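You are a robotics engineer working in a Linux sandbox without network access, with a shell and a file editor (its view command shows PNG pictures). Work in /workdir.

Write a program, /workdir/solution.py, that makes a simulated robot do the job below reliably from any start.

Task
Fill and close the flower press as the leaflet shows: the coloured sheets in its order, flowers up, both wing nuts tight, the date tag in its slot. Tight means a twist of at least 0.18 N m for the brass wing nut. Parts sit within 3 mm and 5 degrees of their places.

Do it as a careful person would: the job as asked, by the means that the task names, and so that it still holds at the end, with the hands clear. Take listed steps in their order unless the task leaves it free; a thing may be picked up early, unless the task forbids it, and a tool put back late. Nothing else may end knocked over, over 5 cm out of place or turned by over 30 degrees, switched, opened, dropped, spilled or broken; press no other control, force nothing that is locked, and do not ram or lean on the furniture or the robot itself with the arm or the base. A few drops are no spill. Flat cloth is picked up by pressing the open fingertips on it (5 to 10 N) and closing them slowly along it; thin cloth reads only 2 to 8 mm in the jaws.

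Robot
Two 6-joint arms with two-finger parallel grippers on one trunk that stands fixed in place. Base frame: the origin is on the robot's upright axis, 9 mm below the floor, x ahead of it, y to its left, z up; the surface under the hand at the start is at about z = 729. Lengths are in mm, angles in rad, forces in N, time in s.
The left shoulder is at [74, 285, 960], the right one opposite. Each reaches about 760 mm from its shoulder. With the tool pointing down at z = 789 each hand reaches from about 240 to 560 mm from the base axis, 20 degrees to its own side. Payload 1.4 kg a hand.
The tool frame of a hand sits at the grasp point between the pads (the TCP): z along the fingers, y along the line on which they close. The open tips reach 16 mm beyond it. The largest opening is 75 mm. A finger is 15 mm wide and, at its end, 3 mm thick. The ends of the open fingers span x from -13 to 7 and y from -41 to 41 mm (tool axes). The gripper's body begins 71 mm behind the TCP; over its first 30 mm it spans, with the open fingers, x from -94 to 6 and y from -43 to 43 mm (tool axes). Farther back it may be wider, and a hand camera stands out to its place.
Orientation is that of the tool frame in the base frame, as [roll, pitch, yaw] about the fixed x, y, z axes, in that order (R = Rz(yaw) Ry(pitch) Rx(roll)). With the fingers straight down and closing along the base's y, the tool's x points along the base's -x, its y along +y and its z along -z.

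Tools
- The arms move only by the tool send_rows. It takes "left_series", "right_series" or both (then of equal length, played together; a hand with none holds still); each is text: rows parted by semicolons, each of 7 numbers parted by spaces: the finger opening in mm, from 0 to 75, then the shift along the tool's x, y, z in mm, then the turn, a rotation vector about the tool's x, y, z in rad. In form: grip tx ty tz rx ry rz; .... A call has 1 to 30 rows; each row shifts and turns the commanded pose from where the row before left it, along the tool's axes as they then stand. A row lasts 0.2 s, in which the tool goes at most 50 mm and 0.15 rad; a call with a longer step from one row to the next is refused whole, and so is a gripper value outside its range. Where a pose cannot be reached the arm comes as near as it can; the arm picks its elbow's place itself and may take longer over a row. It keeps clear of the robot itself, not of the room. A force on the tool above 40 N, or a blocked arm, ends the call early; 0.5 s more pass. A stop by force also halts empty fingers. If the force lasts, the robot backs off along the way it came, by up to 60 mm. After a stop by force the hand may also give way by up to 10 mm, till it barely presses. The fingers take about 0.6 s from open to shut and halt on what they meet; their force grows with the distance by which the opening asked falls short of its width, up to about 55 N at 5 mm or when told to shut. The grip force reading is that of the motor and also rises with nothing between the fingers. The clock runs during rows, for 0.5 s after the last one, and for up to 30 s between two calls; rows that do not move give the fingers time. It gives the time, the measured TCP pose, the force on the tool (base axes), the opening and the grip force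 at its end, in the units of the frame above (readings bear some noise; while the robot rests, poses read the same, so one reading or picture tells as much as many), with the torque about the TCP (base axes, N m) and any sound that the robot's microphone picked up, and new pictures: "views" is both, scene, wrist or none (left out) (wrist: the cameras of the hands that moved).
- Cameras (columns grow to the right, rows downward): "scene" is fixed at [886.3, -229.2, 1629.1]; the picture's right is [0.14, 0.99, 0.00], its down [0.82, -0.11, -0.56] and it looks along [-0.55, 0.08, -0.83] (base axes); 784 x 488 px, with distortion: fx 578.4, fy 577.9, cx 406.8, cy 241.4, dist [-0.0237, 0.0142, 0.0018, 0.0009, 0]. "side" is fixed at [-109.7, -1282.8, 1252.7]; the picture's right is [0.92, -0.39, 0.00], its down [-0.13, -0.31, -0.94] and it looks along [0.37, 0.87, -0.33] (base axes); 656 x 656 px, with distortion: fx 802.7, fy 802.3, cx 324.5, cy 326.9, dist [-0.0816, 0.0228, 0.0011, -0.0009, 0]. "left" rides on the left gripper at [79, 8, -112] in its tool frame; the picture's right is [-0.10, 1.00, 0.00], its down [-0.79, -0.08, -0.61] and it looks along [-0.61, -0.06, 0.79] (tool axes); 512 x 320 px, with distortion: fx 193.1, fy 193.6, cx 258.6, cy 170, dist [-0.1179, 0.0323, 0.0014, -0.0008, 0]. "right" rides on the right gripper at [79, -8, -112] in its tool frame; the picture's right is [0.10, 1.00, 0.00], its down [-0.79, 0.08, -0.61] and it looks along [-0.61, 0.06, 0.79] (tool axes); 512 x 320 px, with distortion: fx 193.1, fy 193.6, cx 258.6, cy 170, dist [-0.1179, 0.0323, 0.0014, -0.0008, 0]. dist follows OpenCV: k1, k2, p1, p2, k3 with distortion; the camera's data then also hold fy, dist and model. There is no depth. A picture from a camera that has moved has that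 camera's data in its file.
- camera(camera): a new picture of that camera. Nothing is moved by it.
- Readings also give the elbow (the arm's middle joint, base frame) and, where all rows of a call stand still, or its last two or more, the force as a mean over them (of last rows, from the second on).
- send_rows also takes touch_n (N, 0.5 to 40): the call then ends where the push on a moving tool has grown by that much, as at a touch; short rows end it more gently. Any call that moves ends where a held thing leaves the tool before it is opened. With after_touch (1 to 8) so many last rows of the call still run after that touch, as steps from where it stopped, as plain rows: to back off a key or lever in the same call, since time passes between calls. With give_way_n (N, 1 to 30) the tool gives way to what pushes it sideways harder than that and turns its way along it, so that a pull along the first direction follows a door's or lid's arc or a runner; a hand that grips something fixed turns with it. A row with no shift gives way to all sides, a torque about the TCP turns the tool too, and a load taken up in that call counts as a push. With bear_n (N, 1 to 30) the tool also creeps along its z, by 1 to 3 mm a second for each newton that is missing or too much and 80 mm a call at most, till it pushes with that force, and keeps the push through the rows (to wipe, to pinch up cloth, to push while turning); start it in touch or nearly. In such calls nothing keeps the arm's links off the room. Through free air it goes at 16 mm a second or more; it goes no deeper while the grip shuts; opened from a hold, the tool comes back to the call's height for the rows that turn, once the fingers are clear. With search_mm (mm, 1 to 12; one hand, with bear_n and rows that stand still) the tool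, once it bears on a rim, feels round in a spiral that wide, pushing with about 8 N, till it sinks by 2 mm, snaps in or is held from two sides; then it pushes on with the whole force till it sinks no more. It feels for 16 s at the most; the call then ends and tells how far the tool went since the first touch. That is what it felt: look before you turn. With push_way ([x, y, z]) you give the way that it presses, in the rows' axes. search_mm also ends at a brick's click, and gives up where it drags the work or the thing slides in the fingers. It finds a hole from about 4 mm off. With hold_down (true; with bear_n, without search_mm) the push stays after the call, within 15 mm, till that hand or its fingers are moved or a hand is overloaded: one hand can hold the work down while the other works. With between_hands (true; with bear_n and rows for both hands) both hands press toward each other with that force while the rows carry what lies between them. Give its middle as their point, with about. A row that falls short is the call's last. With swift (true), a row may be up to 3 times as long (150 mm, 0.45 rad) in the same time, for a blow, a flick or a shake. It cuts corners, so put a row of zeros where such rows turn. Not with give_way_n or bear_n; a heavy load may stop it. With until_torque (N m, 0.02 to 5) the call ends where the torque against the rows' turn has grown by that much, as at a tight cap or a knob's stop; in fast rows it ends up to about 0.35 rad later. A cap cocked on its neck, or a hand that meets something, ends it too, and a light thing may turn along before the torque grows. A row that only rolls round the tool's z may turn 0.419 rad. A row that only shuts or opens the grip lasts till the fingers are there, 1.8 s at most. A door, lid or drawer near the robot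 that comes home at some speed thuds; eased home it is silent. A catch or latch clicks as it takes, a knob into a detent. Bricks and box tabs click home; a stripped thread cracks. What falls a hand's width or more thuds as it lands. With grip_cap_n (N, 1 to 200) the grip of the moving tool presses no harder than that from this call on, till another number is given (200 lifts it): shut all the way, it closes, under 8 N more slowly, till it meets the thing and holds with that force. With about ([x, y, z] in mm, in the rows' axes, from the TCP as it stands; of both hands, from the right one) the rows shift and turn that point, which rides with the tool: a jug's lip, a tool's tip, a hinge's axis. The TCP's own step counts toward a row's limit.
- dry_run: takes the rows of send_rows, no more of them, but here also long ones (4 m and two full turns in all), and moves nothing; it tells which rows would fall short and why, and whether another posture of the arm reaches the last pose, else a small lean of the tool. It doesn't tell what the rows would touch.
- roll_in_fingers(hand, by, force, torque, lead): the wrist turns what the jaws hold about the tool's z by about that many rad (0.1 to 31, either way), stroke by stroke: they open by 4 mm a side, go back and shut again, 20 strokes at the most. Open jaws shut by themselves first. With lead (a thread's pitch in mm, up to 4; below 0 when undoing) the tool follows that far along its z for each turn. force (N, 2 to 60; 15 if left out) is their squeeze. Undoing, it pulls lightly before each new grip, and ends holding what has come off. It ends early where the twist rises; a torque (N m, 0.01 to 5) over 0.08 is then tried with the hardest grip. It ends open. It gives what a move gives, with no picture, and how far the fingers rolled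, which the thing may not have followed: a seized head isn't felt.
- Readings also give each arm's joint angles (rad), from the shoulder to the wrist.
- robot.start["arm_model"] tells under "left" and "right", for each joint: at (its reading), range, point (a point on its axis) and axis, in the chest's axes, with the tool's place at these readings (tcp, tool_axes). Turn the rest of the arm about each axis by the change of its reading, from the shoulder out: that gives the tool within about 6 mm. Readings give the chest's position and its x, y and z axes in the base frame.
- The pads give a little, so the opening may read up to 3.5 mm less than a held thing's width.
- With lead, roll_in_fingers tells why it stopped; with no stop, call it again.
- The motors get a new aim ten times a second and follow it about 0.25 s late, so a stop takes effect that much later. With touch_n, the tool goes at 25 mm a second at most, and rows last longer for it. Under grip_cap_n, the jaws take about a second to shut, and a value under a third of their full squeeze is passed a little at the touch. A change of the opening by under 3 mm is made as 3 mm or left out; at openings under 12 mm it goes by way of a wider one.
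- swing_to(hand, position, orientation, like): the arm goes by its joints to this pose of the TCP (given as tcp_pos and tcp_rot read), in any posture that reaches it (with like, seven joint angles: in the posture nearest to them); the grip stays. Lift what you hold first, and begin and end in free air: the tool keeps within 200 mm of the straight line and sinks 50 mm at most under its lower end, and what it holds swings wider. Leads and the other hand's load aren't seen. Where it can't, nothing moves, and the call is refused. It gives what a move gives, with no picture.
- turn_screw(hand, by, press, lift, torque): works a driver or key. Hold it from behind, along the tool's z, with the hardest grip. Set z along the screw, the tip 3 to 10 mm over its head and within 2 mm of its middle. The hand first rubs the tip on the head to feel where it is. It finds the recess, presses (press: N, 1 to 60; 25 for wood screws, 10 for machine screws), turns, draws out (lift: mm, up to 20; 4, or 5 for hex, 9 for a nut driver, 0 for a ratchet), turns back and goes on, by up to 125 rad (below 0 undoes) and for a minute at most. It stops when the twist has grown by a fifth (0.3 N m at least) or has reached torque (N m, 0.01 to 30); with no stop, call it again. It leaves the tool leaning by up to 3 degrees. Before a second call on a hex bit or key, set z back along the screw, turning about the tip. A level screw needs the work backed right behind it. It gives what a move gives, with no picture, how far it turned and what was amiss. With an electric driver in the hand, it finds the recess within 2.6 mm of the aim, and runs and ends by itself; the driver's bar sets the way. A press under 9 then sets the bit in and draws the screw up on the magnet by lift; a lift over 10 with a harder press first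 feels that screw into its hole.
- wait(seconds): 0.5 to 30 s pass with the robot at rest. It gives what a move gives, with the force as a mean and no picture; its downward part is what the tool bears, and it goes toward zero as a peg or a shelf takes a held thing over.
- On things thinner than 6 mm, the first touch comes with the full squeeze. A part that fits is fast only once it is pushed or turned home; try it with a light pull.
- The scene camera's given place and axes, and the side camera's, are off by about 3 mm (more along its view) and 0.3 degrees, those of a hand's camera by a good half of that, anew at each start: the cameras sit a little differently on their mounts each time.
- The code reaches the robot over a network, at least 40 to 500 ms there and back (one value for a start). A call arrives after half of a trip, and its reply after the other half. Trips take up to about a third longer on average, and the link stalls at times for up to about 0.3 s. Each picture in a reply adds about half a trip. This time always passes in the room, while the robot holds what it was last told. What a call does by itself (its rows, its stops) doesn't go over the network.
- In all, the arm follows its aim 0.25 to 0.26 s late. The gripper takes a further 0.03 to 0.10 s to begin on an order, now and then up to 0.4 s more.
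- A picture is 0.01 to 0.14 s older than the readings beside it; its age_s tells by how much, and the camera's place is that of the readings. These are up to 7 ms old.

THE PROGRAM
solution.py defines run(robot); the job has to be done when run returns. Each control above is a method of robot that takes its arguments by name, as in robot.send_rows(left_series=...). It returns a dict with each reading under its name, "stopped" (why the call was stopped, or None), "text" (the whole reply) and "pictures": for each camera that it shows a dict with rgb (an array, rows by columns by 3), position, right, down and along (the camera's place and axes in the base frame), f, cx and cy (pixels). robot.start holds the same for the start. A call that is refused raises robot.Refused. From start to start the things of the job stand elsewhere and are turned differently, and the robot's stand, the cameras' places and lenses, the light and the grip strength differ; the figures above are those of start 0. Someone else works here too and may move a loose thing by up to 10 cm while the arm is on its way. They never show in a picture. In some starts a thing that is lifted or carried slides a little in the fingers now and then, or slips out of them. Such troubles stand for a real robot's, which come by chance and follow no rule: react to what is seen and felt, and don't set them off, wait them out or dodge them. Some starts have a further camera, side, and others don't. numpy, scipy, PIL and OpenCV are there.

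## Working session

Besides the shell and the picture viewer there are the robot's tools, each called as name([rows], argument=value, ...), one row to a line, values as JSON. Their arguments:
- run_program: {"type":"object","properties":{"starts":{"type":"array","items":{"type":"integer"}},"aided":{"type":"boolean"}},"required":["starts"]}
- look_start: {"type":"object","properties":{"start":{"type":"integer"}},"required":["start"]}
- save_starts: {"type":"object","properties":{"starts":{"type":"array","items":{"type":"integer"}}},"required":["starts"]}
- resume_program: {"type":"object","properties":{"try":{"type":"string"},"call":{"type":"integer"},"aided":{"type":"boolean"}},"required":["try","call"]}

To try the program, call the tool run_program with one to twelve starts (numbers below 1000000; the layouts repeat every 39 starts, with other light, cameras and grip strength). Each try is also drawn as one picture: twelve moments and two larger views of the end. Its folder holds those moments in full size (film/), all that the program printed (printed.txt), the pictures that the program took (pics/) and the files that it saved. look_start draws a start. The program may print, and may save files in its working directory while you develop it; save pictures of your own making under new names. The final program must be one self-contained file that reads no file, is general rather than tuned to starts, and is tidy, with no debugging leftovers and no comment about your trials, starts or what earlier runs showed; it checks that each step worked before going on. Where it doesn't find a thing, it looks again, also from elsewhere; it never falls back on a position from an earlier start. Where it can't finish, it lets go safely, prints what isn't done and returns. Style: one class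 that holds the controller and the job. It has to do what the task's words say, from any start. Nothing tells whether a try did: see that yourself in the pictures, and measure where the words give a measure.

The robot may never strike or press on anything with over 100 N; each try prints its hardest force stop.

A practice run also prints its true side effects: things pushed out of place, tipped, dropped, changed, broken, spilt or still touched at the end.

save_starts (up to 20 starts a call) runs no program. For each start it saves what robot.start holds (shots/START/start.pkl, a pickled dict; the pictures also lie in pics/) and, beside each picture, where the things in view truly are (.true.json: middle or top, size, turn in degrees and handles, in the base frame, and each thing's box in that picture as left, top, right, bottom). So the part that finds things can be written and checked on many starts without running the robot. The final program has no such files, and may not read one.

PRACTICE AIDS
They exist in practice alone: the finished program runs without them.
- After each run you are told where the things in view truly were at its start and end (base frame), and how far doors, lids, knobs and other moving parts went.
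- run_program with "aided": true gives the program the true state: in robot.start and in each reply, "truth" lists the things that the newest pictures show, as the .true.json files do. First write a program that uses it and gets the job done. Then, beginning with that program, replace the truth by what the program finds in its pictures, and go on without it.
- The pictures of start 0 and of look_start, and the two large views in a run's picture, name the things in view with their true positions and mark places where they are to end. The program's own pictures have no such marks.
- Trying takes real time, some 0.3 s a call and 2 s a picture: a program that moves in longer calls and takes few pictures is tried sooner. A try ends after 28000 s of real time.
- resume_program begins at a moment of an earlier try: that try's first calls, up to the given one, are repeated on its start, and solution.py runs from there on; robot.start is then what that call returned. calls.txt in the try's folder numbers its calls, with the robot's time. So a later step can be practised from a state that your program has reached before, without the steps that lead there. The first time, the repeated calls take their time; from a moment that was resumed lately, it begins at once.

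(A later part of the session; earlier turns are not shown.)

View /workdir/runs/040_start5039/film.png

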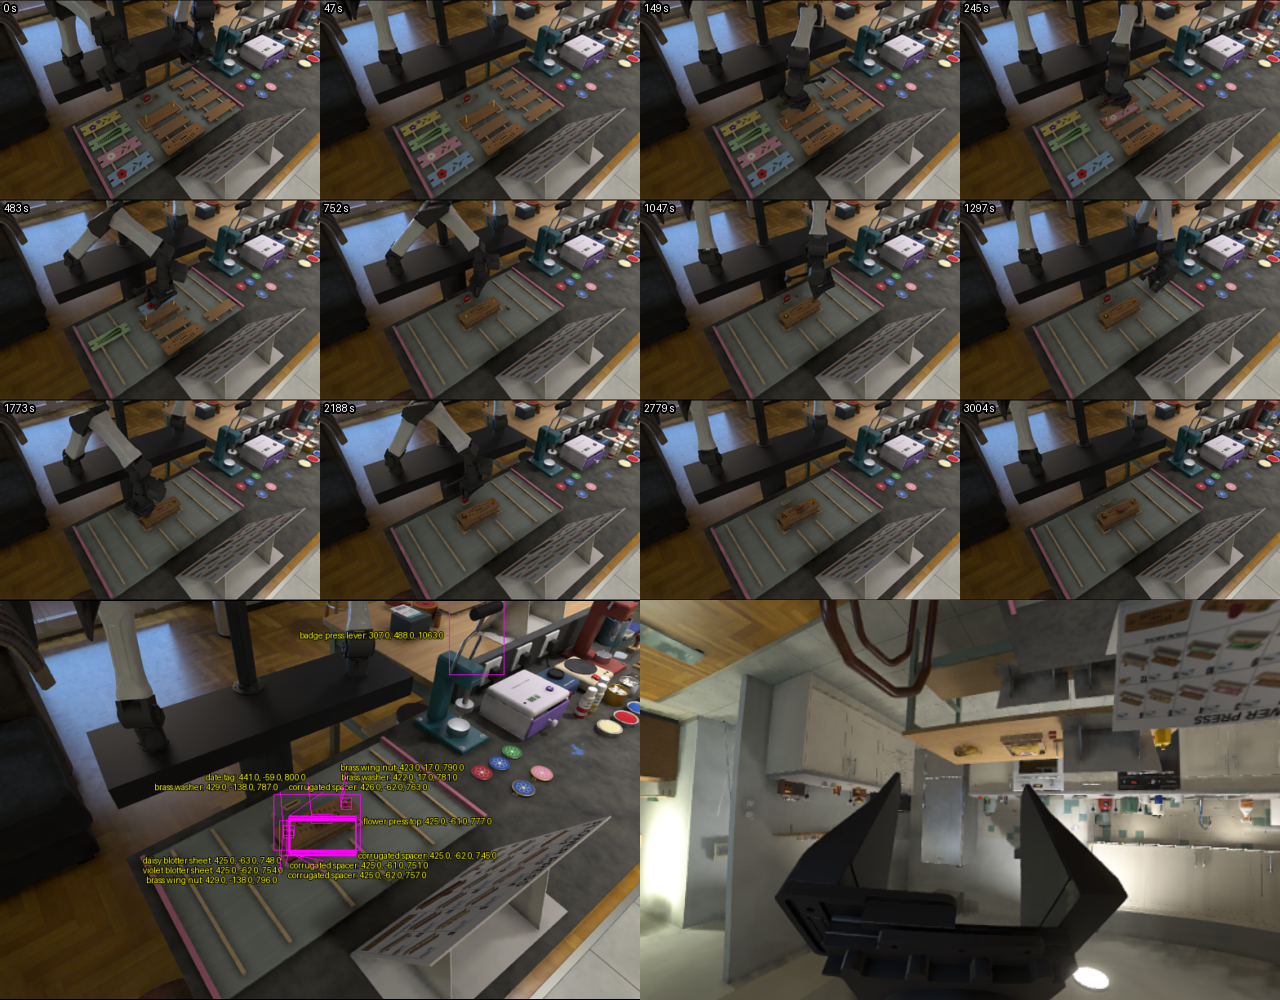

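```bash
cd /workdir && cat src/d_ctrl.py src/e_look.py
```

```text
# ---------------------------------------------------------------- the controller and the job

TABLE_HEIGHT = 730.0
SAFE_Z = 118.0
# Where a loose part can be: on or beside the tray, or on the press.
WORK_AREAS = np.array([[(-225, -400, -20), (320, 400, 28)], [(-40, -110, 0), (40, 110, 90)]])
# How far a part may be off where it lies flat, and where it stands in a slot.
SLIDING, IN_SLOT = (3, 3, 0.01, 1e-4, 1e-4, 0.1), (1, 1, 1.5, 0.02, 0.05, 0.01)
WING_TIPS, WINGS_HELD, WINGS_OPEN = (0, 0, 10.7), 29.5, 44.0
RIGHTS_ITSELF, TOPPLED = 0.76, 2.07  # A nut let go with more tilt than the first falls over to the second.
TWO_STEPS = 24  # The cost of a grasp that can't stand a part up at once.
TIGHT_READING = 0.35  # N m; the wrist's own friction makes up to 0.1 of it.
TUCKED = (-0.45, 1.2, 1.48, 1.57, 0.0)
# The beam that carries the arms (from the chest), an arm's foot (from its first joint), and the
# leaflet's leaning board behind the tray.
BEAM = np.array([(-300, -600, -165), (165, 600, -107)])
ARM_FOOT = np.array([(-90, -90, -70), (90, 90, -56)])
LEAFLET = pose((238, 0, TABLE), (0, 0.45, 0))
# Standard deviations of what a hand's true pose has beyond its reading: the joints' zeros, an offset
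# of the tool, an offset of the whole arm, sag with reach, and a rest that changes as the arm moves.
ERROR_SPREAD = np.r_[0.02, 0.02, 0.03, 0.05, 0.05, 0.05, [2] * 3, [0.02] * 3, [6] * 3, [0.01] * 3,
                     [0.01] * 3, [0.9] * 3, [0.006] * 3]
GRIP_FORCE = {"sheet": 5, "spacer": 7, "top": 30, "washer": 20, "nut": 20, "tag": 40}
LEEWAY = {"sheet": 0.85, "spacer": 0.85, "top": 0.7, "washer": 0.7, "nut": 0.55, "tag": 0.7}
LEAFLET_ORDER = ("spacer", "pink sheet", "spacer", "yellow sheet", "spacer", "blue sheet", "spacer",
                 "green sheet", "spacer", "top", "washer", "washer", "nut", "nut", "tag")
MISHAPS = RuntimeError, ValueError, cv2.error  # The last two come of a picture that no fit can use.


class FlowerPress:
    """A step that fails raises RuntimeError; it is then planned anew from what the cameras show.
    LookupError ends the job."""

    def __init__(self, robot):
        self.robot, self.reply = robot, robot.start
        self.random = np.random.default_rng(1)
        self.chest = pose(robot.start["chest position"], np.transpose(robot.start["chest axes"]))
        self.fixed_cameras = [name for name in robot.start["pictures"] if name not in HANDS]
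        self.tray = flat(450, 0, TABLE_HEIGHT)  # Until the tray is found, this serves only to park the arms.
        self.fixed, self.boxes = tray_edges(), tray_boxes()
        self.parts, self.stack_top, self.todo = [], BASE_TOP, list(LEAFLET_ORDER)
        self.arms, self.knocks = [self.new_arm(name) for name in HANDS], 0

    def new_arm(self, name):
        start = self.robot.start
        arm = SimpleNamespace(
            name=name, side=1 if name == "left" else -1, linkage=arm_linkage(start["arm_model"][name], self.chest),
            error=np.zeros(len(ERROR_SPREAD)), doubt=np.diag(ERROR_SPREAD ** 2), joints=None,
            lead=np.zeros(6), held=None, hold=None, width=0, origin=None, grey=None, parked=False)
        self.take_readings(arm)
        arm.aim, arm.grip = arm.read, min(arm.opening, 75.0)
        arm.told_mount = arm.mount = inv(arm.read) @ view_of(start["pictures"][name]).pose
        return arm

    # ------------------------------------------------------------ where a hand truly is

    def take_readings(self, arm):
        reading = lambda key: np.array(self.reply[f"{arm.name}_{key}"], float)
        arm.read = pose(reading("tcp_pos"), Rotation.from_euler("xyz", reading("tcp_rot")).as_matrix())
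        arm.opening, arm.force, arm.torque = float(reading("opening")), reading("contact_force"), reading("torque")
        joints = reading("joint angles")[arm.linkage.keep]
        if arm.joints is not None:
            keep = np.ones(len(arm.error))
            keep[-6:] = np.exp(-np.sqrt(norm(joints - arm.joints) / 0.4))
            arm.error = arm.error * keep
            arm.doubt = arm.doubt * np.outer(keep, keep) + np.diag((1 - keep ** 2) * ERROR_SPREAD ** 2)
        arm.joints = joints

    def error_map(self, arm, joints):
        """How each of the arm's error terms shifts and turns the tool (tray axes)."""
        tool, jacobian = forward(arm.linkage, joints)
        whole = np.eye(6)
        whole[:3, 3:] = np.cross(np.eye(3), tool[:3, 3] - self.tray[:3, 3]).T
        reach = norm((tool[:3, 3] - arm.linkage.points[0])[:2]) / 200 - 2
        terms = np.c_[jacobian, np.kron(np.eye(2), tool[:3, :3]), whole, jacobian[:, 1:4] * reach]
        return np.c_[np.kron(np.eye(2), self.tray[:3, :3].T) @ terms, np.eye(6)]

    def where(self, arm):
        return nudge(inv(self.tray) @ arm.read, self.error_map(arm, arm.joints) @ arm.error)

    def reading_for(self, arm, goal, rounds=3):
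        """The reading (base frame) at which the tool truly is at the goal."""
        reading = self.tray @ goal
        for _ in range(rounds):
            reading = self.tray @ nudge(goal, -self.error_map(arm, joints_for(arm.linkage, reading)) @ arm.error)
        return reading

    def shoulder(self, arm):
        return carry(inv(self.tray), arm.linkage.points[0])

    # ------------------------------------------------------------ where a hand can go

    def margin(self, arm, tool, opening=75):
        """How far (rad) the arm is from its limits at this pose; below zero if it can't get there."""
        def joint_margin(reading):
            joints, (low, high) = joints_for(arm.linkage, reading), arm.linkage.limits.T
            return min((joints - low).min(), (high - joints).min(), (joints[2] - 0.45) / 3)

        if joint_margin(self.tray @ tool) < -0.2:
            return -1.0
        reading = self.reading_for(arm, tool, 1)
        if self.body_room(arm, reading, opening) < 4 or self.body_room(arm, self.tray @ tool, opening) < 0:
            return -1.0
        return joint_margin(reading)

    def body_room(self, arm, tool, opening=75):
        """How far a hand (base frame) is from the robot's beam, its own arm's foot and the other arm."""
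        if tool[0, 3] > BEAM[1, 0] + 220:
            return np.inf
        points = carry(tool, hand_points(round(opening))[0])
        points = points[points[:, 0] < max(BEAM[1, 0] + 60, points[:, 0].min() + 1)]
        room = box_distance(carry(inv(self.chest), points), *BEAM)
        for other in self.arms:
            local = points - other.linkage.points[0]
            column = norm(local[:, :2], axis=1) - (48 if other is arm else 140)
            room = np.minimum.reduce([room, column, box_distance(local, *ARM_FOOT)])
        return room.min()

    def room(self, points, but=None, most=10):
        """The distance from each point to the nearest thing, as far as it matters."""
        room = np.minimum(np.minimum(-carry(inv(LEAFLET), points)[:, 0], 440 - points[:, 1]), most)
        low, high = points.min(0) - most, points.max(0) + most
        for box in self.boxes[(self.boxes[:, 0] < high).all(1) & (self.boxes[:, 1] > low).all(1)]:
            near = points[:, 2] < box[1, 2] + most
            room[near] = np.minimum(room[near], box_distance(points[near], *box))
        for part in self.parts:
            if part is not but and part.state in ("loose", "placed"):
                middle, half = middle_of(part), abs(part.pose[:3, :3]) @ (part.high - part.low) / 2
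                if (middle - half < high).all() and (middle + half > low).all():
                    near = points[:, 2] < middle[2] + half[2] + most
                    local = carry(inv(part.pose), points[near])
                    room[near] = np.minimum(room[near], box_distance(local, part.low, part.high))
        return room

    def clear(self, tool, opening, but=None):
        points, wanted = hand_points(round(opening))
        points = carry(tool, points)
        tips = points[wanted < 1]
        beside = np.vstack([tips + (x, y, 0) for x, y in product((-1.2, 1.2), repeat=2)])
        return self.room(beside, but).min() > 0.2 and (self.room(points, but) > wanted).all()

    def way_out(self, arm, tool, opening):
        """Stations from this pose up to where the hand is over everything, or None. The way bends
        toward the shoulder where reach is short, and away from it under the robot's beam."""
        tag_is_up = any(part.state == "held" or part.pose[2, 3] > 30 for part in self.parts if part.kind == "tag")
        level = SAFE_Z + 30 * tag_is_up
        inward = unit(self.shoulder(arm)[:2] - tool[:2, 3])
        if carry(self.tray, tool[:3, 3])[0] < BEAM[1, 0] + 190:
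            bends = [(x, 0) for x in (0, 20, 40, 60, 90, 120)]
        else:
            bends = [d * inward for d in (0, 15, 30, 50)]
        lifted = at_height(tool, max(tool[2, 3], min(tool[2, 3] + 20, 65)))
        for bend in bends:
            top = at_height(nudge(tool, bend), max(level, tool[2, 3]))
            stations = [nudge(lifted, np.multiply(bend, 0.1)), at_height(top, max(lifted[2, 3], 65)), top]
            between = at_height(top, (stations[1][2, 3] + top[2, 3]) / 2)
            if all(self.margin(arm, station, opening) > 0.01 for station in (top, between, stations[1])):
                return stations
        return None

    # ------------------------------------------------------------ motion

    def send(self, arm, aims, grip=None, **options):
        """Plays a row for each aim (base frame). Returns why it stopped, or None."""
        todo = list(zip(aims, np.broadcast_to(np.clip(arm.grip if grip is None else grip, 0, 75), len(aims))))
        while todo:
            rows = []
            while todo and len(rows) < 30:
                aim, *beyond = self.line(arm.aim, todo[0][0], 245, 0.74)
                step, arm.aim, arm.grip = inv(arm.aim) @ aim, aim, float(todo[0][1])
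                rows.append(" ".join(f"{v:.5f}" for v in (arm.grip, *step[:3, 3], *turn_of(step))))
                todo = todo if beyond else todo[1:]
            self.reply = self.robot.send_rows(**{f"{arm.name}_series": "; ".join(rows)}, **options)
            self.take_readings(arm)
            stopped = self.reply["stopped"]
            if stopped:
                arm.aim, arm.lead = arm.read, np.zeros(6)
                if arm.held and "left the tool" in stopped:
                    self.part_with(arm)
                    self.set_grip(arm, min(arm.width + 6, 75))  # Or else the fingers may shut on a stud.
                if not options and ("force" in stopped or "blocked" in stopped):
                    self.knocks += 1
                    if self.knocks > 3:
                        raise LookupError("something unseen keeps stopping the arms")
                return stopped
            if "out of reach" in self.reply["text"]:
                arm.aim = nudge(arm.read, arm.lead)
        return None

    def part_with(self, arm):
        part, arm.held = arm.held, None
        part.pose, part.state = self.where(arm) @ arm.hold, "lost"

    def go(self, arm, aims, grip=None, **options):
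        stopped = self.send(arm, aims, grip, **options)
        if stopped:
            raise RuntimeError(f"the {arm.name} arm didn't finish a move ({stopped})")

    @staticmethod
    def line(start, end, speed, turn_speed=0.6):
        step = gap(end, start)
        count = int(max(norm(step[:3]) / speed, norm(step[3:]) / turn_speed) / 0.2) + 1
        return [nudge(start, step * (k + 1) / count) for k in range(count)]

    def sweep(self, arm, start, end, speed):
        """Aims between two readings, along which the joints turn evenly; the tool doesn't dip and
        keeps off the robot."""
        ends = [joints_for(arm.linkage, reading) for reading in (start, end)]
        way = [forward(arm.linkage, joints)[0] for joints in np.linspace(*ends, 9)]
        longest = max(max(norm(s[:3]) / speed, norm(s[3:]) / 0.7) for s in map(gap, way[1:], way))
        way = [forward(arm.linkage, joints)[0] for joints in np.linspace(*ends, int(40 * longest) + 2)[1:-1]]
        way = [at_height(aim, max(aim[2, 3], min(start[2, 3], end[2, 3]))) for aim in way]
        outward = lambda aim: (nudge(aim, (x, 0)) for x in range(0, 400, 10))
        return [next(out for out in outward(aim) if self.body_room(arm, out) > 10) for aim in way] + [end]

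    def rising(self, arm):
        now, aims = self.where(arm), [arm.aim]
        stations = self.way_out(arm, now, arm.opening) or [at_height(now, max(now[2, 3], SAFE_Z))]
        for station, speed in zip(stations, (70, 150, 150)):
            if norm(gap(station, now)) > 3:
                aims += self.line(aims[-1], nudge(self.reading_for(arm, station), arm.lead), speed)
        return aims[1:] or aims

    def landing(self, arm, goal):
        """Aims that come down on the goal with every joint turning the same way each time, so that
        friction and play leave the hand behind its aim by nearly the same amount: its lead."""
        aim = nudge(self.reading_for(arm, goal), arm.lead)
        joints, higher = (joints_for(arm.linkage, raised(aim, z)) for z in (0, 10))
        jacobian = forward(arm.linkage, joints)[1]
        above = (0, 0, 10, 0, 0, 0) + jacobian[:, 1] * np.clip(joints[1] - higher[1] - 0.024, -0.035, 0)
        aside = nudge(aim, above + jacobian @ (0.016, 0, 0, 0, 0.02, 0.03))
        return [aside, aside] + [nudge(aim, k * above) for k in (0.85, 0.55, 0.3, 0.12, 0, 0, 0)]

    def arrive(self, arm, aims, grip, gain):
        self.go(arm, aims, grip)
        view = self.look(arm)
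        arm.lead += gain * (gap(arm.aim, arm.read) - arm.lead)
        return view

    def land(self, arm, goal, gain=0.5):
        """Comes down on a goal nearby and looks."""
        aims = self.landing(arm, goal)
        return self.arrive(arm, self.line(arm.aim, aims[0], 80)[:-1] + aims, None, gain)

    def travel(self, arm, goal, grip=None):
        """Goes up, over everything on the tray and down to the goal, and looks."""
        for other in self.arms:
            if other is not arm:
                self.park(other)
        aims, speed = self.rising(arm), 150 if arm.held else 220
        grips, opening = [arm.grip] * len(aims), arm.opening if grip is None else grip
        stations = self.way_out(arm, goal, opening) or [at_height(goal, max(goal[2, 3], SAFE_Z))] * 3
        middle, top = (nudge(self.reading_for(arm, station), arm.lead) for station in stations[1:])
        level = arm.held and arm.held.kind in PLATES and norm(gap(top, aims[-1])[3:]) < 1
        aims += self.line(aims[-1], top, speed) if level else self.sweep(arm, aims[-1], top, speed)
        down = self.landing(arm, goal)
        aims += self.line(top, middle, 130) + self.line(middle, down[0], 130) + down[1:]
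        grips += [arm.grip if grip is None else grip] * (len(aims) - len(grips))
        arm.parked = False
        return self.arrive(arm, aims, grips, 1.0)

    def shift(self, arm, step, speed=25, **options):
        """Moves the aim by a step in the tray's axes."""
< truncated lines 266-345 >
...  arm.doubt = arm.doubt - gain @ terms @ arm.doubt
            self.place_view(arm, view)
        return view

    def overviews(self):
        """Views of the fixed cameras, with the arms out of the way."""
        for arm in self.arms:
            self.park(arm)
        for name in self.fixed_cameras:
            view = view_of(self.robot.camera(camera=name)["pictures"][name])
            view.pose = inv(self.tray) @ view.pose
            balance(view)
            fit = fit_edges(self.landmarks(view), np.zeros(3), (5, 5, 5, 0.005, 0.005, 0.005))
            view.pose = inv(fit.motion) @ view.pose
            yield view

    @staticmethod
    def calibrate(arm, views):
        """Finds how the camera sits on the hand from the fingers' outline. Returns whether it could."""
        sights = [(SimpleNamespace(**{**vars(view), "pose": arm.mount, "free": np.ones_like(view.free)}),
                   finger_edges(view.opening)) for view in views]
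        fit = fit_edges(sights, np.zeros(3), (2, 2, 2, 1e-4, 1e-4, 1e-4), (8, 6, 4, 2.5, 2, 2))
        if fit.share < 0.3:
            return False
        arm.mount = inv(fit.motion) @ arm.mount
        arm.error[6:9] += fit.step[:3]
        return True

    def refit(self, part, views, spread, wide=False, least=0.6):
        """Moves a part onto its edges in the views, if enough of them are there. Returns their
        share, or else 0."""
        before, start = part.pose, np.zeros(6)
        spread = np.diag(np.square(spread)) if np.ndim(spread) == 1 else spread
        for reaches in ((5, 3.5, 2.5, 2), (2, 2))[:2 if wide else 1]:
            sights, pivot = [(view, self.edges_of(view, part)) for view in views], middle_of(part)
            if wide and part.pose is before:
                start = best_start(sights, pivot, self.random.multivariate_normal(start, spread, 4000), 40)
            fit, start = fit_edges(sights, pivot, spread, reaches, start), np.zeros(6)
            part.pose = fit.motion @ part.pose
        if fit.share > (0.42 if part.kind == "nut" else least) and fit.found > 8:
            return fit.share
        part.pose = before
        return 0

    def follow(self, part, view, steady, loose):
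        """Refits a part within the steady spread, or within the loose one where that fits far better."""
        expected = part.pose
        near = self.refit(part, [view], steady, least=0.35 if part.state == "held" else 0.6), part.pose
        part.pose = expected
        far = self.refit(part, [view], loose, wide=True) - {"tag": 0.3, "nut": 0.2}.get(part.kind, 0.12), part.pose
        share, part.pose = max(near, far, key=lambda fit: fit[0])
        return share > 0

    def watch(self, arm, view):
        """Checks that the hand still has its part, and follows the part if it has slid in the fingers."""
        part, axes = arm.held, np.kron(np.eye(2), view.tool[:3, :3])
        if arm.opening < 0.5 * arm.width:
            raise RuntimeError(f"the {part.name} slipped out of the fingers")
        axes[:3, 3:] = np.cross(view.tool[:3, :3].T, middle_of(part) - carry(view.tool, (0, 0, 10))).T
        if part.colour == "brass":  # So small a part doesn't show a slide along the line of sight.
            axes[:3, 0] = unit(np.cross(axes[:3, 1], middle_of(part) - view.pose[:3, 3]))
            axes[:3, 2] = np.cross(axes[:3, 0], axes[:3, 1])
        spread = lambda *sizes: axes @ np.diag(np.square(sizes)) @ axes.T
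        loose = {"nut": (2.5, 0.6, 0.5, 0.15, 0.2, 0.05), "washer": (2.5, 0.4, 0.1, 0.02, 0.15, 0.02)}.get(
            part.kind, (4, 0.4, 4, 0.02, 0.15, 0.02))
        if part.kind == "tag":
            self.refit(part, [view], spread(2.5, 0.05, 0.01, 0.001, 0.01, 0.002), wide=True)
        else:
            seen = self.follow(part, view, spread(0.12, 0.2, 0.15, 0.003, 0.01, 0.01), spread(*loose))
            if not seen and part.kind in PLATES:
                raise RuntimeError(f"the {part.name} doesn't lie in the fingers as it should")
        arm.hold = inv(view.tool) @ part.pose

    # ------------------------------------------------------------ finding the parts

    def marks(self, view, part):
        """How much each pixel speaks for the part, from -1 to 1; 0 where known things could mislead."""
        rest = SimpleNamespace(**{**vars(view), "free": view.free.copy()})
        for other in sorted(self.parts, key=lambda other: other.pose[2, 3]):
            if other is part or other.state == "lost":
                continue
            if other.colour == part.colour:
                blank(rest, corners_of(other), 1)
            elif len(other.edges):
                if part.kind not in PLATES:
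                    blank(rest, corners_of(other), 4)
                if part.kind in PLATES or other.colour == "wood":
                    face = box_points(other.high * (-1, -1, 1) + (4, 4, 0), other.high - (4, 4, 0), 20)
                    cv2.fillConvexPoly(rest.free, hull_of(view, carry(other.pose, face)), 1)
        for box in self.boxes[self.boxes[:, 1, 2] > RAIL_TOP]:
            blank(rest, box_points(*box, 99), 1)
        pixels = np.indices(view.free.shape)[::-1].reshape(2, -1).T
        over_table = on_level(view, pixels, TABLE)[:, 0].reshape(view.free.shape) > TABLE_NEAR + 2
        alike = brassiness(view.smooth) if part.colour == "brass" else likeness(view.smooth, part.colour)
        if part.kind == "tag":
            alike = np.maximum(alike, binary_fill_holes(alike > 0.5))
        return (2 * alike - 1) * rest.free * view.free * over_table

    def traces(self, view, part):
        """Places on the table that show the part's colour over about its size, the likeliest first."""
        count, labels, stats, centres = cv2.connectedComponentsWithStats((self.marks(view, part) > 0).astype(np.uint8))
        pure = likeness(view.smooth, part.colour, 0.85 if part.colour == "brass" else 0.55) > 0.7
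        cores, found = np.bincount(labels[pure], minlength=count), []
        for area, centre, core in zip(stats[1:, cv2.CC_STAT_AREA], centres[1:], cores[1:]):
            if area < 6 or core < 0.1 * area:
                continue
            ray = np.linspace(*(on_level(view, centre, z)[0] for z in (STUD_TOP, TABLE)), 50)
            pixel_width = norm(ray[-10] - view.pose[:3, 3]) / view.focal[0]
            size = area * pixel_width ** 2 / np.sort(SIZES[part.kind])[1:].prod()
            place = ray[np.argmax(self.room(ray, part) < 5)]
            on_leaflet = place[2] > 5 and carry(inv(LEAFLET), place)[0] > -6
            if 0.08 < size < 4 and min(box_distance(place, *area) for area in WORK_AREAS) < 0 and not on_leaflet:
                found.append((abs(np.log(size / 0.7)) - 3 * core / area, place))
        return [place for _, place in sorted(found, key=lambda trace: trace[0])]

    def viewpoints(self, place, distances, count):
        """An arm and some poses of it, well apart, from which its camera sees a place."""
        for arm in sorted(self.arms, key=lambda arm: norm(self.shoulder(arm) - place)):
            way = lambda tool: unit((tool @ arm.mount)[:3, 3] - place)
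            apart = lambda a, b: min(norm(way(a) - way(b)), 0.7)
            options, chosen = [], []
            for yaw, pitch, y, z in product(range(-120, 121, 30), (0, 25, -25, 45), (0, 60, -60, 140, -140), distances):
                tool = hand_down(place, rad(yaw), rad(pitch)) @ pose((-40 if y else -10, -y, -z))
                grazing = 25 * max(0.7 - way(tool)[2], 0)
                options.append((z / 40 + abs(pitch) / 25 + abs(y) / 45 + grazing + self.random.uniform(0, 0.8), tool))
            for _ in range(count):
                options.sort(key=lambda option: option[0] - sum(8 * apart(option[1], tool) for tool in chosen))
                chosen += islice((tool for _, tool in options if tool[2, 3] > place[2] + 40
                                  and self.can_work(arm, tool, 75) and self.clear(raised(tool, -8), 75)
                                  and len(self.in_view(SimpleNamespace(pose=tool @ arm.mount), place[None]))), 1)
            if chosen:
                return arm, chosen
        return None, []

    def silhouette_poses(self, part, views, place):
        """Poses near a place at which the part covers its colour in the views, and a measure of that."""
        size, centred = norm(part.high - part.low), pose(-(part.low + part.high) / 2)
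        windows = [window(view, self.marks(view, part), place, size) for view in views]
        score = lambda frame: np.mean([covered(*seen, frame, part.pieces) for seen in windows])
        turns = [turn for turn in Rotation.random(1200, random_state=0).as_matrix()
                 if part.kind not in PLATES or turn[2, 2] > 0.6]
        frames, lying = [], pose(turn=(0, np.pi / 2 * (part.kind == "tag"), 0))
        for _ in range(2):
            level = max((flat(*place, yaw) @ lying @ centred for yaw in rad(np.arange(0, 360, 10))), key=score)
            for frame in [level] + sorted((pose(place, turn) @ centred for turn in turns), key=score)[-5:]:
                best, spread = score(frame), np.r_[[size / 10] * 3, [0.25 * (frame is not level)] * 2, 0.25]
                for scale in np.geomspace(1, 0.1, 200):
                    other = nudge(frame @ inv(centred), self.random.normal(0, spread * scale)) @ centred
                    best, frame = max((best, frame), (score(other), other), key=lambda guess: guess[0])
                frames.append(frame)
            place = (max(frames, key=score) @ inv(centred))[:3, 3]
        return frames, score

    def likely_poses(self, part):
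        """Poses, with their spreads, at which it is enough to find a part's edges."""
        if part.kind == "tag":
            yaw = np.pi * (part.pose[0, 0] < 0)
            return [(flat(PEG_X, 0, 0, yaw), IN_SLOT), (flat(0, 0, self.stack_top - SLOT_DEPTH, yaw), IN_SLOT)]
        if part.kind in PLATES and abs(part.pose[2, 3] - RAIL_TOP) < 4:
            return [(flat(*part.pose[:2, 3], RAIL_TOP, yaw_of(part.pose)), np.multiply(SLIDING, 1.5))]
        return []

    def recognise(self, part, views, place):
        """Finds the part's pose where it is likely, or else near a place: first by its silhouette
        and then by its edges."""
        before, found = part.pose, []
        for frame, spread in self.likely_poses(part):
            part.pose = frame
            if norm(middle_of(part) - place) < 45 and self.refit(part, views, spread, wide=True, least=0.8):
                part.state = "loose"
                return True
        frames, score = self.silhouette_poses(part, views, place)
        flip = about((part.low + part.high) / 2, (0, 0, 0, np.pi, 0, 0))
        for part.pose in frames + [frame @ flip for frame in frames if part.kind == "tag"]:
            if part.kind not in PLATES:
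                self.ground(part, views)
            level = slope_of(part) < 0.01
            spread = np.r_[3, 3, 3 if part.kind in PLATES else 0.7, [0.01 if level else 0.2] * 2, 0.2]
            if [self.refit(part, views, spread) for _ in range(2)][-1] and self.ground(part, views):
                share = self.refit(part, views, spread * (1, 1, 0.1, 1, 1, 1) * 0.6)
                found.append((np.sqrt(share) * score(part.pose) * (1.1 if level else 1), part.pose))
        merit, frame = max(found, key=lambda guess: guess[0], default=(0, before))
        if merit < 15:
            part.pose = before
            return False
        if part.kind in PLATES + ("washer",) and frame[2, 2] < 0:
            frame = frame @ flip
        part.pose = min((frame, frame @ flat(0, 0, 0, np.pi)), key=lambda twin: norm(gap(twin, before)[3:]))
        part.state = "loose"
        self.bed(part, views)
        return True

    def ground(self, part, views):
        """Slides a part along the line of sight till it touches something. Returns whether it does."""
        away = unit(middle_of(part) - np.mean([view.pose[:3, 3] for view in views], 0))
        for slide in np.arange(-4, 7, 0.5):
            frame = nudge(part.pose, away * slide)
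            room = self.room(carry(frame, part.skin), part).min()
            if room < 0.2:
                part.pose = frame if slide > -4 else part.pose
                return room > -3.5
        return False

    def bed(self, part, views):
        """Sets a part that lies about level exactly onto what bears it."""
        body = box_points(part.pieces[0].min(0), part.pieces[0].max(0), 5)
        level = about(middle_of(part), np.r_[0, 0, 0, np.cross(facing(part), (0, 0, 1))]) @ part.pose
        foot = middle_of(part) + (carry(level, body) - middle_of(part)) * (0.7, 0.7, 1)
        drop = next((z for z in np.arange(3, -3, -0.1) if self.room(foot + (0, 0, z), part).min() <= 0), 3)
        if drop < 3 and slope_of(part) < (0.03 if part.kind in PLATES else 0.12):
            part.pose = raised(level, drop)
            self.refit(part, views, SLIDING)

    def close_views(self, place, distances, count):
        arm, tools = self.viewpoints(place, distances, count)
        for tool in tools:
            with suppress(RuntimeError):
                yield self.travel(arm, tool, 75)

    def examine(self, part, place):
        """Looks for a part at a place from two sides, and from a third unless it is seen to lie
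        level. Returns the nearest place that shows its colour."""
        sides = self.close_views(place, (90, 130) if part.kind in PLATES else (45, 80, 120), 3)
        views = list(islice(sides, 2))
        for more in chain([[]], ([view] for view in sides)):
            views += more
            traces = [trace for view in views for trace in self.traces(view, part)]
            trace = min(traces, key=lambda trace: norm(trace - place), default=place)
            if not traces or norm(trace - place) > 50 or (self.recognise(part, views, trace) and slope_of(part) < 0.01):
                break
        return trace

    def find(self, part, views=()):
        """Looks for a part where these views hint at it, or else at its last place; then everywhere."""
        part.state, tried = "lost", []
        places = (np.array([x, y, 10.0]) for x, y in product((-140, 110), (-130, -270, 130, 270)))
        everywhere = (view for place in places for view in self.close_views(place, (110, 150), 2))
        hints = (place for view in chain(views, self.overviews(), everywhere) for place in self.traces(view, part)[:3])
        fall = np.linspace(middle_of(part), np.r_[middle_of(part)[:2], TABLE], 60)
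        for place in chain([] if views else [fall[np.argmax(self.room(fall) < 5)]], hints):
            for _ in range(3):
                if sum(weight for other, weight in tried if norm(place - other) < 15) >= 1:
                    break
                trace = self.examine(part, place)
                if part.state != "lost":
                    return
                tried.append((place, 0.4 if 0 < norm(trace - place) < 15 else 1))
                place = trace
        raise LookupError(f"the {part.name} is nowhere to be seen")
```

```bash
cd /workdir && cat src/g_job.py src/z_run.py
```

```text
    # ------------------------------------------------------------ handling

    def approach(self, plan):
        """Brings the fingers down to the planned grasp, following the part as the camera shows it."""
        arm, part, planned = plan.arm, plan.part, plan.part.pose
        view = self.travel(arm, raised(part.pose @ plan.grasp, 28), plan.opening)
        for attempt in range(6):
            hidden = len(self.edges_of(view, part)) < 20
            steady = np.multiply(SLIDING, 0.03 if part.kind == "tag" else 0.2)
            there = hidden or self.follow(part, view, steady, SLIDING)
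            if not there or norm(gap(part.pose, planned)[:3]) > 6:
                part.state = "lost"
                raise RuntimeError(f"the {part.name} isn't where it was")
            step = gap(part.pose @ plan.grasp, view.tool)
            if attempt and norm(step[:2]) < 0.8 + 0.3 * attempt:
                return self.shift(arm, (0, 0, step[2] - plan.press), 40)
            view = self.land(arm, raised(part.pose @ plan.grasp, min(part.high[2] + 9, 18)))
        raise RuntimeError(f"the {arm.name} hand doesn't settle over the {part.name}")

    def take(self, plan):
        arm, part = plan.arm, plan.part
        self.approach(plan)
        self.set_grip(arm, 0, GRIP_FORCE[part.kind])
        arm.held, arm.hold, arm.width, lay = part, plan.hold, min(plan.width, arm.opening + 2), part.pose
        arm.origin, part.state = (lay @ plan.grasp, corners_of(part)[:, 2].min()), "held"
        if arm.opening < 0.7 or (abs(arm.opening - plan.width) > min(4, 0.7 * plan.width) and not plan.rough):
            self.release(arm, plan.opening)
            raise RuntimeError(f"the fingers didn't close on the {part.name} as they should")
        if not plan.rough:
            slid = gap(inv(self.look(arm).tool) @ lay, arm.hold)
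            arm.hold = nudge(arm.hold, slid * (1, 0, 1, 0, 1, 0))
            self.shift(arm, (0, 0, 20), 50)
            self.watch(arm, self.look(arm))

    def release(self, arm, opening):
        self.part_with(arm)
        self.set_grip(arm, opening)
        self.shift(arm, (0, 0, 20), 60)

    def set_down(self, arm, frame):
        """Lowers the held part to a pose and lets go of it."""
        goal = frame @ inv(arm.hold)
        self.travel(arm, raised(goal, 25))
        view = self.land(arm, raised(goal, 12))
        self.shift(arm, (0, 0, gap(goal, view.tool)[2]), 30)
        self.release(arm, min(arm.opening + 10, 75))

    @staticmethod
    def lined_up(arm, tool, frame):
        """The tool pose near this one at which the held part has a pose; a slight tilt is let be."""
        step = gap(frame, tool @ arm.hold)
        step[3:5] *= norm(step[3:5]) > 0.025
        return nudge(tool @ arm.hold, step) @ inv(arm.hold)

    def press_shift(self, view):
        """How the closed press sits in its cradle, where it has a little play."""
        for part in self.parts:
            if part.kind == "top" and part.state == "placed":
                self.refit(part, [view], np.multiply(SLIDING, 0.1))
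                return flat(*part.pose[:2, 3], 0, wrap(yaw_of(part.pose), np.pi))
        return np.eye(4)

    def sink(self, arm, over, depth):
        """Lowers the held part to a depth under a pose. Returns whether it went most of the way; a
        washer or a nut has to do so freely, as it may tip over the stud's end instead."""
        free = arm.force[2] + 4
        for _ in range(2):
            self.shift(arm, (0, 0, -depth - ends_off(arm.held, over)[:, 2].max()), 7)
            self.watch(arm, self.look(arm))
            if arm.held.colour == "brass" and arm.force[2] > max(free, 4):
                return False
            sunk = ends_off(arm.held, over)[:, 2].max() < -0.6 * depth
            if sunk or arm.force[2] > 7:
                break
        return sunk

    def insert(self, plan, seat):
        """Lines the held part up over the studs or the slot, lowers it there and lets go."""
        arm, part, planned = plan.arm, plan.part, plan.over @ inv(plan.hold)
        depth = 6.5 if part.kind == "nut" else 8.5  # A nut stays clear of the thread while it may be drawn back.
        tool, unseen_slides = self.lined_up(arm, planned, plan.over), [4, -8]
        view = self.travel(arm, raised(tool, 14))
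        self.watch(arm, view)
        over = self.press_shift(view) @ plan.over
        for attempt in range(14):
            tool = self.lined_up(arm, tool, over)
            askew = norm(gap(tool, planned)[3:]) > (0.15 if part.kind == "nut" else 0.35)
            in_reach = self.margin(arm, raised(tool, 4), arm.opening) >= 0
            if askew or not in_reach or not self.clear(raised(tool, -depth), arm.opening):
                break
            view = self.land(arm, raised(tool, 4.5))
            self.watch(arm, view)
            over = self.press_shift(view) @ plan.over
            if abs(ends_off(part, over)[:, :2]).max() < LEEWAY[part.kind] + 0.05 * attempt:
                if self.sink(arm, over, depth):
                    return self.lower(plan, seat)
                if part.kind == "tag" and arm.force[2] > 7:
                    # Seen edge on, the tag doesn't show how far it has slid down; the touch does.
                    arm.hold = inv(self.where(arm)) @ at_height(part.pose, min(part.pose[2, 3], over[2, 3]))
                self.shift(arm, (0, 0, 20), 40)
                if part.colour == "brass":
                    if not unseen_slides:
                        break
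                    arm.hold = nudge(arm.hold, unseen_slides.pop(0) * unit(gap(arm.hold, arm.mount)[:3] * (1, 0, 1)))
                self.watch(arm, self.look(arm))
        raise RuntimeError(f"the {part.name} doesn't go in")

    def lower(self, plan, seat):
        """Leads the part on toward its seat as far as the fingers have room, and lets go."""
        arm, tool = plan.arm, self.where(plan.arm)
        drops = np.arange(gap(seat, plan.part.pose)[2], 0, 1.0)
        drop = next((z for z in drops if self.margin(arm, raised(tool, z), plan.opening) > 0
                     and all(self.clear(raised(tool, z - 1), gape) for gape in (arm.opening, plan.opening))), 0)
        arm.origin = None
        self.shift(arm, (0, 0, drop), 40)
        self.release(arm, plan.opening)

    def drag(self, plan):
        """Slides a part most of the way, and then by what the camera shows to be left."""
        arm, part, way = plan.arm, plan.part, unit(plan.step)
        self.approach(plan)
        end, part.state = nudge(part.pose @ plan.grasp, plan.step), "lost"
        self.shift(arm, plan.step - 6 * way, 40)
        part.pose = plan.over
        self.shift(arm, way * np.clip(gap(end, self.look(arm).tool)[:3] @ way, 0, 15))
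        self.shift(arm, (0, 0, 25), 60)

    def place(self, part, seat, views=()):
        """Counts a part as placed if it lies on its seat, and returns whether it does."""
        step = gap(part.pose, seat)
        askew = abs(wrap(yaw_of(part.pose), np.pi)) * (part.kind not in ("washer", "nut"))
        if norm(step[:2]) > 3 or abs(step[2]) > 3.5 or max(tilt_of(part.pose), askew) > rad(4):
            return False
        part.pose, part.state = flat(*seat[:3, 3], yaw_of(part.pose)), "placed"
        self.refit(part, views, np.multiply(SLIDING, 0.1))
        return True

    def is_seated(self, views, part, seat):
        """Whether these views show the part on its seat."""
        before = part.pose, part.state
        part.pose, part.state = flat(*seat[:3, 3], yaw_of(part.pose)), "held"
        plate = part.kind in PLATES
        spread = (1, 1, 2, 0.03, 0.03, 0.03) if plate else (0.6, 0.6, 2, 0.02, 0.02, 0.1)
        if not plate or PLATE_COLOURS[colour_on(views[0], part.pose, part.high[2]).argmax()] == part.colour:
            if self.refit(part, views, spread) and self.place(part, seat, views):
                return True
        part.pose, part.state = before
        return False

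    def recover(self, part, trouble):
        part.mishaps += 1
        if part.mishaps > 8:
            raise LookupError(trouble)
        print(f"Trying again: {trouble}.")
        self.let_go()

    def let_go(self):
        """Puts back what a hand still holds, unless it is already on the press."""
        for arm in self.arms:
            if arm.held and arm.origin is not None and arm.opening > 0.5 * arm.width:
                tool, level = arm.origin
                sunk = level - corners_of(arm.held, tool @ arm.hold)[:, 2].min()
                with suppress(RuntimeError):
                    self.set_down(arm, raised(tool @ arm.hold, max(sunk, 0) + 0.5))
            if arm.held:
                points = np.vstack([corners_of(arm.held, arm.hold), hand_points(round(arm.opening))[0]])
                room = self.room(carry(self.where(arm), points), most=150).min()
                with suppress(RuntimeError):
                    self.shift(arm, (0, 0, min(0, 3 - room)), touch_n=4)
            if arm.held:
                with suppress(RuntimeError):
                    self.release(arm, min(arm.opening + 10, 75))

    # ------------------------------------------------------------ tightening

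    def find_wings(self, nut, view):
        """Sees how a nut on its stud is turned; in doubt, it is as expected."""
        found = []
        for turn in rad(np.arange(0, 180, 20)):
            edges = self.in_view(view, outline(view, nut.pose @ flat(0, 0, 0, turn), nut.pieces, nut.colour), nut)
            fit = fit_edges([(view, edges)], middle_of(nut), (0.5, 0.5, 0.7, 1e-3, 1e-3, 0.15), (5, 3.5, 2.5, 2))
            found.append((fit.found * (0.75 if turn else 1), turn + fit.step[5]))
        nut.pose = nut.pose @ flat(0, 0, 0, max(found)[1])

    def stroke(self, nut, lowest):
        """Takes a nut by its wings and turns it by up to half a turn. Returns the arm if it has got tight."""
        arm, grasp, first, last = self.plan_stroke(nut)
        nut.pose = flat(*nut.pose[:3, 3], first)
        self.travel(arm, raised(nut.pose @ grasp, 18), WINGS_OPEN)
        for _ in range(3):
            view = self.land(arm, nut.pose @ grasp)
            if norm(gap(nut.pose @ grasp, view.tool)[:3]) < 2:
                break
        self.find_wings(nut, view)
        if abs(wrap(yaw_of(nut.pose) - first, np.pi)) > 0.3:
            return None
        self.set_grip(arm, 0)
        place, hold = nut.pose[:3, 3] - (0, 0, 1), inv(self.where(arm)) @ nut.pose
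        aim = lambda yaw: nudge(self.reading_for(arm, flat(*place, yaw) @ grasp), arm.lead)
        try:
            if abs(arm.opening - WINGS_HELD) > 3:
                nut.state = "lost"
                raise RuntimeError("the fingers didn't close on the nut's wings")
            yaws = np.linspace(first, last, int((first - last) / 0.13) + 2)
            stopped = "torque" in (self.send(arm, [aim(yaw) for yaw in yaws[1:]], until_torque=0.15) or "")
            yaw = first - wrap(first - yaw_of(self.where(arm) @ inv(grasp)) - 1) - 1
            sunk = min(THREAD_PITCH * (first - yaw) / (2 * np.pi), nut.pose[2, 3] - lowest)
            while stopped and arm.torque[2] < TIGHT_READING and yaw > last:
                yaw -= 0.06
                self.go(arm, [aim(yaw)] * 3)
            nut.pose = flat(*nut.pose[:3, 3] - (0, 0, sunk), yaw_of(self.where(arm) @ hold))
            return arm if stopped and arm.torque[2] >= TIGHT_READING else None
        finally:
            self.set_grip(arm, WINGS_OPEN)

    def tighten(self, nut):
        """Screws a nut down stroke by stroke till it bears the twist; its turns or a picture have to
        show that it then sits on its washer."""
        stud, lowest = flat(0, np.sign(nut.pose[1, 3]) * STUD_Y, THREAD_START), self.stack_top + SIZES["washer"][2]
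        for _ in range(70):
            self.install(nut, stud)
            try:
                arm = self.stroke(nut, lowest)
                if arm:
                    self.shift(arm, (0, 0, 20), 60)
                    seat = at_height(nut.pose, lowest)
                    if nut.pose[2, 3] < lowest + 1 or self.is_seated([self.look(arm)], nut, seat):
                        return
                    raise RuntimeError("the nut binds above its washer")
            except MISHAPS as trouble:
                self.recover(nut, trouble)
        raise LookupError("the nut doesn't get tight")

    # ------------------------------------------------------------ the job

    def look_round(self, arm):
        """Views of a hand's half of the tray, from which it learns its true place and its camera's."""
        views = []
        for _ in range(3):
            for x, y, z, yaw, grip in ((-60, 230, 190, 0, 75), (-30, 245, 125, 70, 40), (-70, 80, 125, 0, 10)):
                best = hand_down((x, y * arm.side, z), rad(yaw) * arm.side)
                tools = [nudge(best, k * (self.shoulder(arm) - best[:3, 3])[:2]) for k in (0, 0.1, 0.2, 0.3, -0.2)]
                with suppress(RuntimeError):
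                    views.append(self.travel(arm, max(tools, key=lambda tool: self.can_work(arm, tool, 75)), grip))
            if len(views) > 2 and views[-1].sure and self.calibrate(arm, views):
                return [view for view in views if view.sure]
        raise LookupError(f"the {arm.name} camera doesn't show the tray and the fingers")

    def survey(self):
        """Finds the tray, the true places of the hands and their cameras, and all parts."""
        pictures = self.robot.start["pictures"]
        for _ in range(3):
            tray, merit = max((find_tray(pictures[name], TABLE_HEIGHT) for name in self.fixed_cameras),
                              key=lambda found: found[1])
            if merit:
                break
            for arm in self.arms:
                self.park(arm)
            pictures = {name: self.robot.camera(camera=name)["pictures"][name] for name in self.fixed_cameras}
        else:
            raise LookupError("the tray is nowhere to be seen")
        self.tray = tray
        self.parts = [new_part("base", "wood", np.eye(4), "placed"), new_part("tag", "red", flat(PEG_X, 0, 0))]
        self.parts += [new_part("washer", "brass", flat(PEG_X, y, 9)) for y in (55, -55)]
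        overviews = [view_of(pictures[name]) for name in self.fixed_cameras]
        for view in overviews:
            view.pose = inv(tray) @ view.pose
            balance(view)
        self.parts += name_plates(overviews)
        views = [view for arm in self.arms[::-1] for view in self.look_round(arm)]
        self.parts[4:] = name_plates(views)
        for part in self.parts[1:]:
            if not self.refit(part, views, np.multiply(SLIDING, 0.003)):
                part.state = "lost"
        self.parts += [new_part("nut", "brass", np.eye(4), "lost") for _ in range(2)]
        for part in self.parts:
            if part.state == "lost":
                with suppress(LookupError):  # It may be under a plate, and is looked for again in its turn.
                    self.find(part, views)

    def advance(self, part, seat, mouth):
        """Takes a part one step nearer to its seat: into reach, upright, or onto the seat."""
        if part.state == "lost":
            self.find(part)
            off = gap(part.pose, seat)
            if part.kind == "nut" and norm(off[:2]) < 8 and off[2] < 3.5 and tilt_of(part.pose) < 0.7:
                # So near the stud it can only be on the thread, and to lift it would lift the press.
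                part.pose = seat = flat(*seat[:3, 3] + (0, 0, np.clip(off[2], -6, 0)), yaw_of(part.pose))
            if self.place(part, seat):
                return
        plate = part.kind in PLATES
        plan = self.plan_fitting(part, seat, mouth, 3.9 if plate else 2 if part.kind == "nut" else np.inf)
        if part.kind == "nut" and not part.relaid and (part.mishaps or abs(part.pose[2, 3]) > 1):
            plan = None
        if not plan and plate:
            detour = self.plan_drag(part, seat, mouth)
            if detour:
                return self.drag(detour)
            plan = self.plan_fitting(part, seat, mouth)
        if not plan and not (part.relaid and tilt_of(part.pose) < 0.1):
            detour = self.plan_relay(part, seat, mouth)
            if detour:
                self.take(detour)
                part.relaid = True
                return self.set_down(detour.arm, detour.over)
        plan = plan or self.plan_fitting(part, seat, mouth)
        if not plan:
            detour = self.plan_freeing(part)
            if detour:
                return self.drag(detour)
            part.state, part.relaid = "lost", False
            raise RuntimeError(f"no hand can take the {part.name} as it lies")
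        self.take(plan)
        self.insert(plan, seat)
        # One view doesn't show a washer caught on its stud, or the tag leaning; the tag is found anew.
        sides = self.close_views(carry(seat, part.high * (0, 0, 1)), (60, 100), 2)
        if part.kind == "washer":
            self.is_seated(list(sides), part, seat)
        elif part.kind != "tag":
            any(self.is_seated([view], part, seat) for view in chain([self.look(plan.arm)], sides))

    def install(self, part, seat, mouth=STUD_TOP):
        for _ in range(20):
            if part.state == "placed":
                return
            try:
                self.advance(part, seat, mouth)
            except MISHAPS as trouble:
                self.recover(part, trouble)
        raise LookupError(f"the {part.name} can't be put in its place")

    def do_step(self, name, y):
        """Does one of the leaflet's steps; a washer or a nut goes on the stud at y."""
        free = [part for part in self.parts if part.name == name and part.state != "placed"]
        part = min(free, key=lambda p: p.pose[0, 3] if p.kind in PLATES else -p.pose[1, 3] * y)
        if part.kind in PLATES:
            self.install(part, flat(0, 0, self.stack_top))
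            self.stack_top += part.high[2]
        elif part.kind == "washer":
            self.install(part, flat(0, y, self.stack_top))
        elif part.kind == "nut":
            # The second nut presses the stack further, so the first one is tried again after it.
            earlier = [nut for nut in self.parts if nut.kind == "nut" and nut.state == "placed"]
            self.install(part, flat(0, y, THREAD_START))
            for nut in [part] + earlier:
                self.tighten(nut)
        else:
            self.install(part, flat(0, 0, self.stack_top - SLOT_DEPTH), self.stack_top)

    def run(self):
        troubles = *MISHAPS, LookupError, self.robot.Refused
        try:
            self.survey()
            while self.todo:
                self.do_step(self.todo[0], STUD_Y * (1 if len(self.todo) % 2 else -1))
                self.todo.pop(0)
        except troubles as trouble:
            print(f"Stopped: {trouble}. Not done: {', '.join(self.todo)}.")
        with suppress(*troubles):
            self.let_go()
        for arm in self.arms:
            with suppress(*troubles):
                self.park(arm)


def run(robot):
    FlowerPress(robot).run()
```

```bash
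cd /workdir && ls runs/040_start5039/pics | wc -l; ls runs/040_start5039/pics | head -20; head -5 runs/040_start5039/calls.txt | cut -c1-300; cat dev/calls.py; cat dev/hook.py | head -80
```

```text
902
000_left.json
000_left.png
000_right.json
000_right.png
000_scene.json
000_scene.png
000_side.json
000_side.png
004_right.json
004_right.png
007_right.json
007_right.png
010_right.json
010_right.png
015_left.json
015_left.png
018_left.json
018_left.png
021_left.json
021_left.png
1 4.1 s send_rows
2 7.8 s send_rows
3 8.1 s camera
4 13.3 s send_rows
5 13.7 s camera
from ov import *
L=pickle.load(open(rdir(sys.argv[1])+'/log.pkl','rb'));S=sorted(glob.glob(rdir(sys.argv[1])+'/s[0-9]*.pkl'));T=inv(pickle.load(open(S[0],'rb'))['tray'])
for i in range(int(sys.argv[2]),int(sys.argv[3])+1):
    n,k,r=L[i]
    if n=='send_rows':
        h='left' if 'left_series' in k else 'right';print(i,h[0],len(k[h+'_series'].split(';')),(T@tcp(r,h))[:3,3].round(),'o',r[h+'_opening'],r[h+'_grasp_force'],r[h+'_contact_force'],(r['stopped'] or '')[:70])
import os, functools
_out = open('dbg.txt', 'w')
def _P(s, *a): print('%d t%.0f' % (s.robot.n + getattr(s, 'n0', 0), s.reply.get('t', 0)), *a, file=_out, flush=True)
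def _f(v): return '[' + ' '.join('%.1f' % x for x in v) + ']'
def _tool(T):
    y, l, p = Rotation.from_matrix(T[:3, :3]).as_euler('ZXY', degrees=True); return _f(np.r_[T[:3, 3], y, wrap(180 - p, 360), -l])
def _wrap(name, after=None, before=None):
    f = getattr(FlowerPress, name)
    def g(s, *a, **k):
        if before: before(s, *a, **k)
        try: r = f(s, *a, **k)
        except RuntimeError as e: _P(s, '!!', name, e); raise
        except Exception as e:
            if type(e) is not LookupError and name in ('advance', 'stroke'): print('BUG', s.robot.n, traceback.format_exc()[-300:])
            raise
        if after: after(s, r, *a, **k)
        return r
    setattr(FlowerPress, name, g)
def _state(s): return {k: v for k, v in vars(s).items() if k not in ('robot', 'reply', 'fixed', 'boxes')}
def _look(s, v, arm):
    _P(s, ' look', arm.name[0], _tool(v.tool), 'n%d %.2f' % (v.fit.found, v.fit.share), 'inn', _f(-v.fit.step[:3]), 'o%.1f' % arm.opening, 'F', _f(arm.force), 'tz%.2f' % arm.torque[2])
    pickle.dump((dict({k: x for k, x in vars(v).items() if k not in ('smooth', 'free')}, arm=arm.name, mount=arm.mount, hold=arm.hold), [(p.kind, p.colour, p.pose, p.state) for p in s.parts], s.stack_top), open('v%04d.pkl' % s.robot.n, 'wb'))
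def _save(s, *a, **k):
    _P(s, '=====', a[0] if isinstance(a[0], str) else 'tighten'); pickle.dump(_state(s), open('s%04d.pkl' % (s.robot.n + getattr(s, 'n0', 0)), 'wb'))
_wrap('look', _look)
_wrap('refit', lambda s, r, p, v, sp, wide=False, least=0: _P(s, '   refit' + 'W' * wide, p.name, _f(g6(p.pose)), 'n%d %.2f' % (p.fit.found, p.fit.share), 'step', _f(np.r_[p.fit.step[:3], np.degrees(p.fit.step[3:])])) if np.ndim(sp) > 1 or sp[5] not in (.15, .2, .12) or wide else 0)
_wrap('advance', before=lambda s, p, *a: _save(s, p.name)); _wrap('tighten', before=_save)
_wrap('approach', before=lambda s, p: _P(s, 'approach', p.arm.name, p.part.name, _tool(p.part.pose @ p.grasp), p.opening, getattr(p, 'step', '')))
_wrap('insert', before=lambda s, p, seat: _P(s, 'insert', _tool(p.over @ p.grasp)))
_wrap('shift', before=lambda s, a, st, *x, **k: _P(s, '  shift', _f(st)))
_wrap('set_grip', lambda s, r, a, o, *x: _P(s, '  grip', o, a.opening, s.reply[a.name + '_grasp_force'], 'tz%.2f' % a.torque[2]), lambda s, a, o, *x: _P(s, '  pre-open', _tool(s.where(a)), 'F', _f(a.force), 'T', a.torque) if o else 0)
_wrap('is_seated', lambda s, r, _, p, *a: _P(s, 'seated', r, _f(g6(p.pose))))
_wrap('sink', lambda s, r, a, o, d: _P(s, '  sunk', r, _f(ends_off(a.held, o).ravel()), 'F', _f(a.force)), lambda s, a, o, d: _P(s, '  sink', a.held.name, d, _f(ends_off(a.held, o).ravel())))
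_wrap('find_wings', lambda s, r, p, v: _P(s, '  wings', _f(g6(p.pose))))
_wrap('stroke')
_wrap('find', before=lambda s, p, *a: _P(s, 'find', p.name))
_wrap('traces', lambda s, r, *a: _P(s, '  traces', *map(_f, r[:4])))
_wrap('recognise', lambda s, r, p, *a: _P(s, 'recognise', r, p.name, _f(g6(p.pose)), 'tilt %.0f' % np.degrees(tilt_of(p.pose))))

def _resume(robot, blob, n0):
    import base64, zlib
    s = FlowerPress.__new__(FlowerPress); vars(s).update(pickle.loads(zlib.decompress(base64.b64decode(blob))))
    s.robot, s.reply, s.fixed, s.boxes, s.n0 = robot, robot.start, tray_edges(), tray_boxes(), 0
    for p in s.parts: vars(p).update({**vars(p), **vars(new_part(p.kind, p.colour, p.pose, p.state))})
    if not hasattr(s, 'todo'): s.todo = list(LEAFLET_ORDER[sum(p.state == 'placed' for p in s.parts) - 1:])
    FlowerPress.survey = lambda s: None
    return s
```

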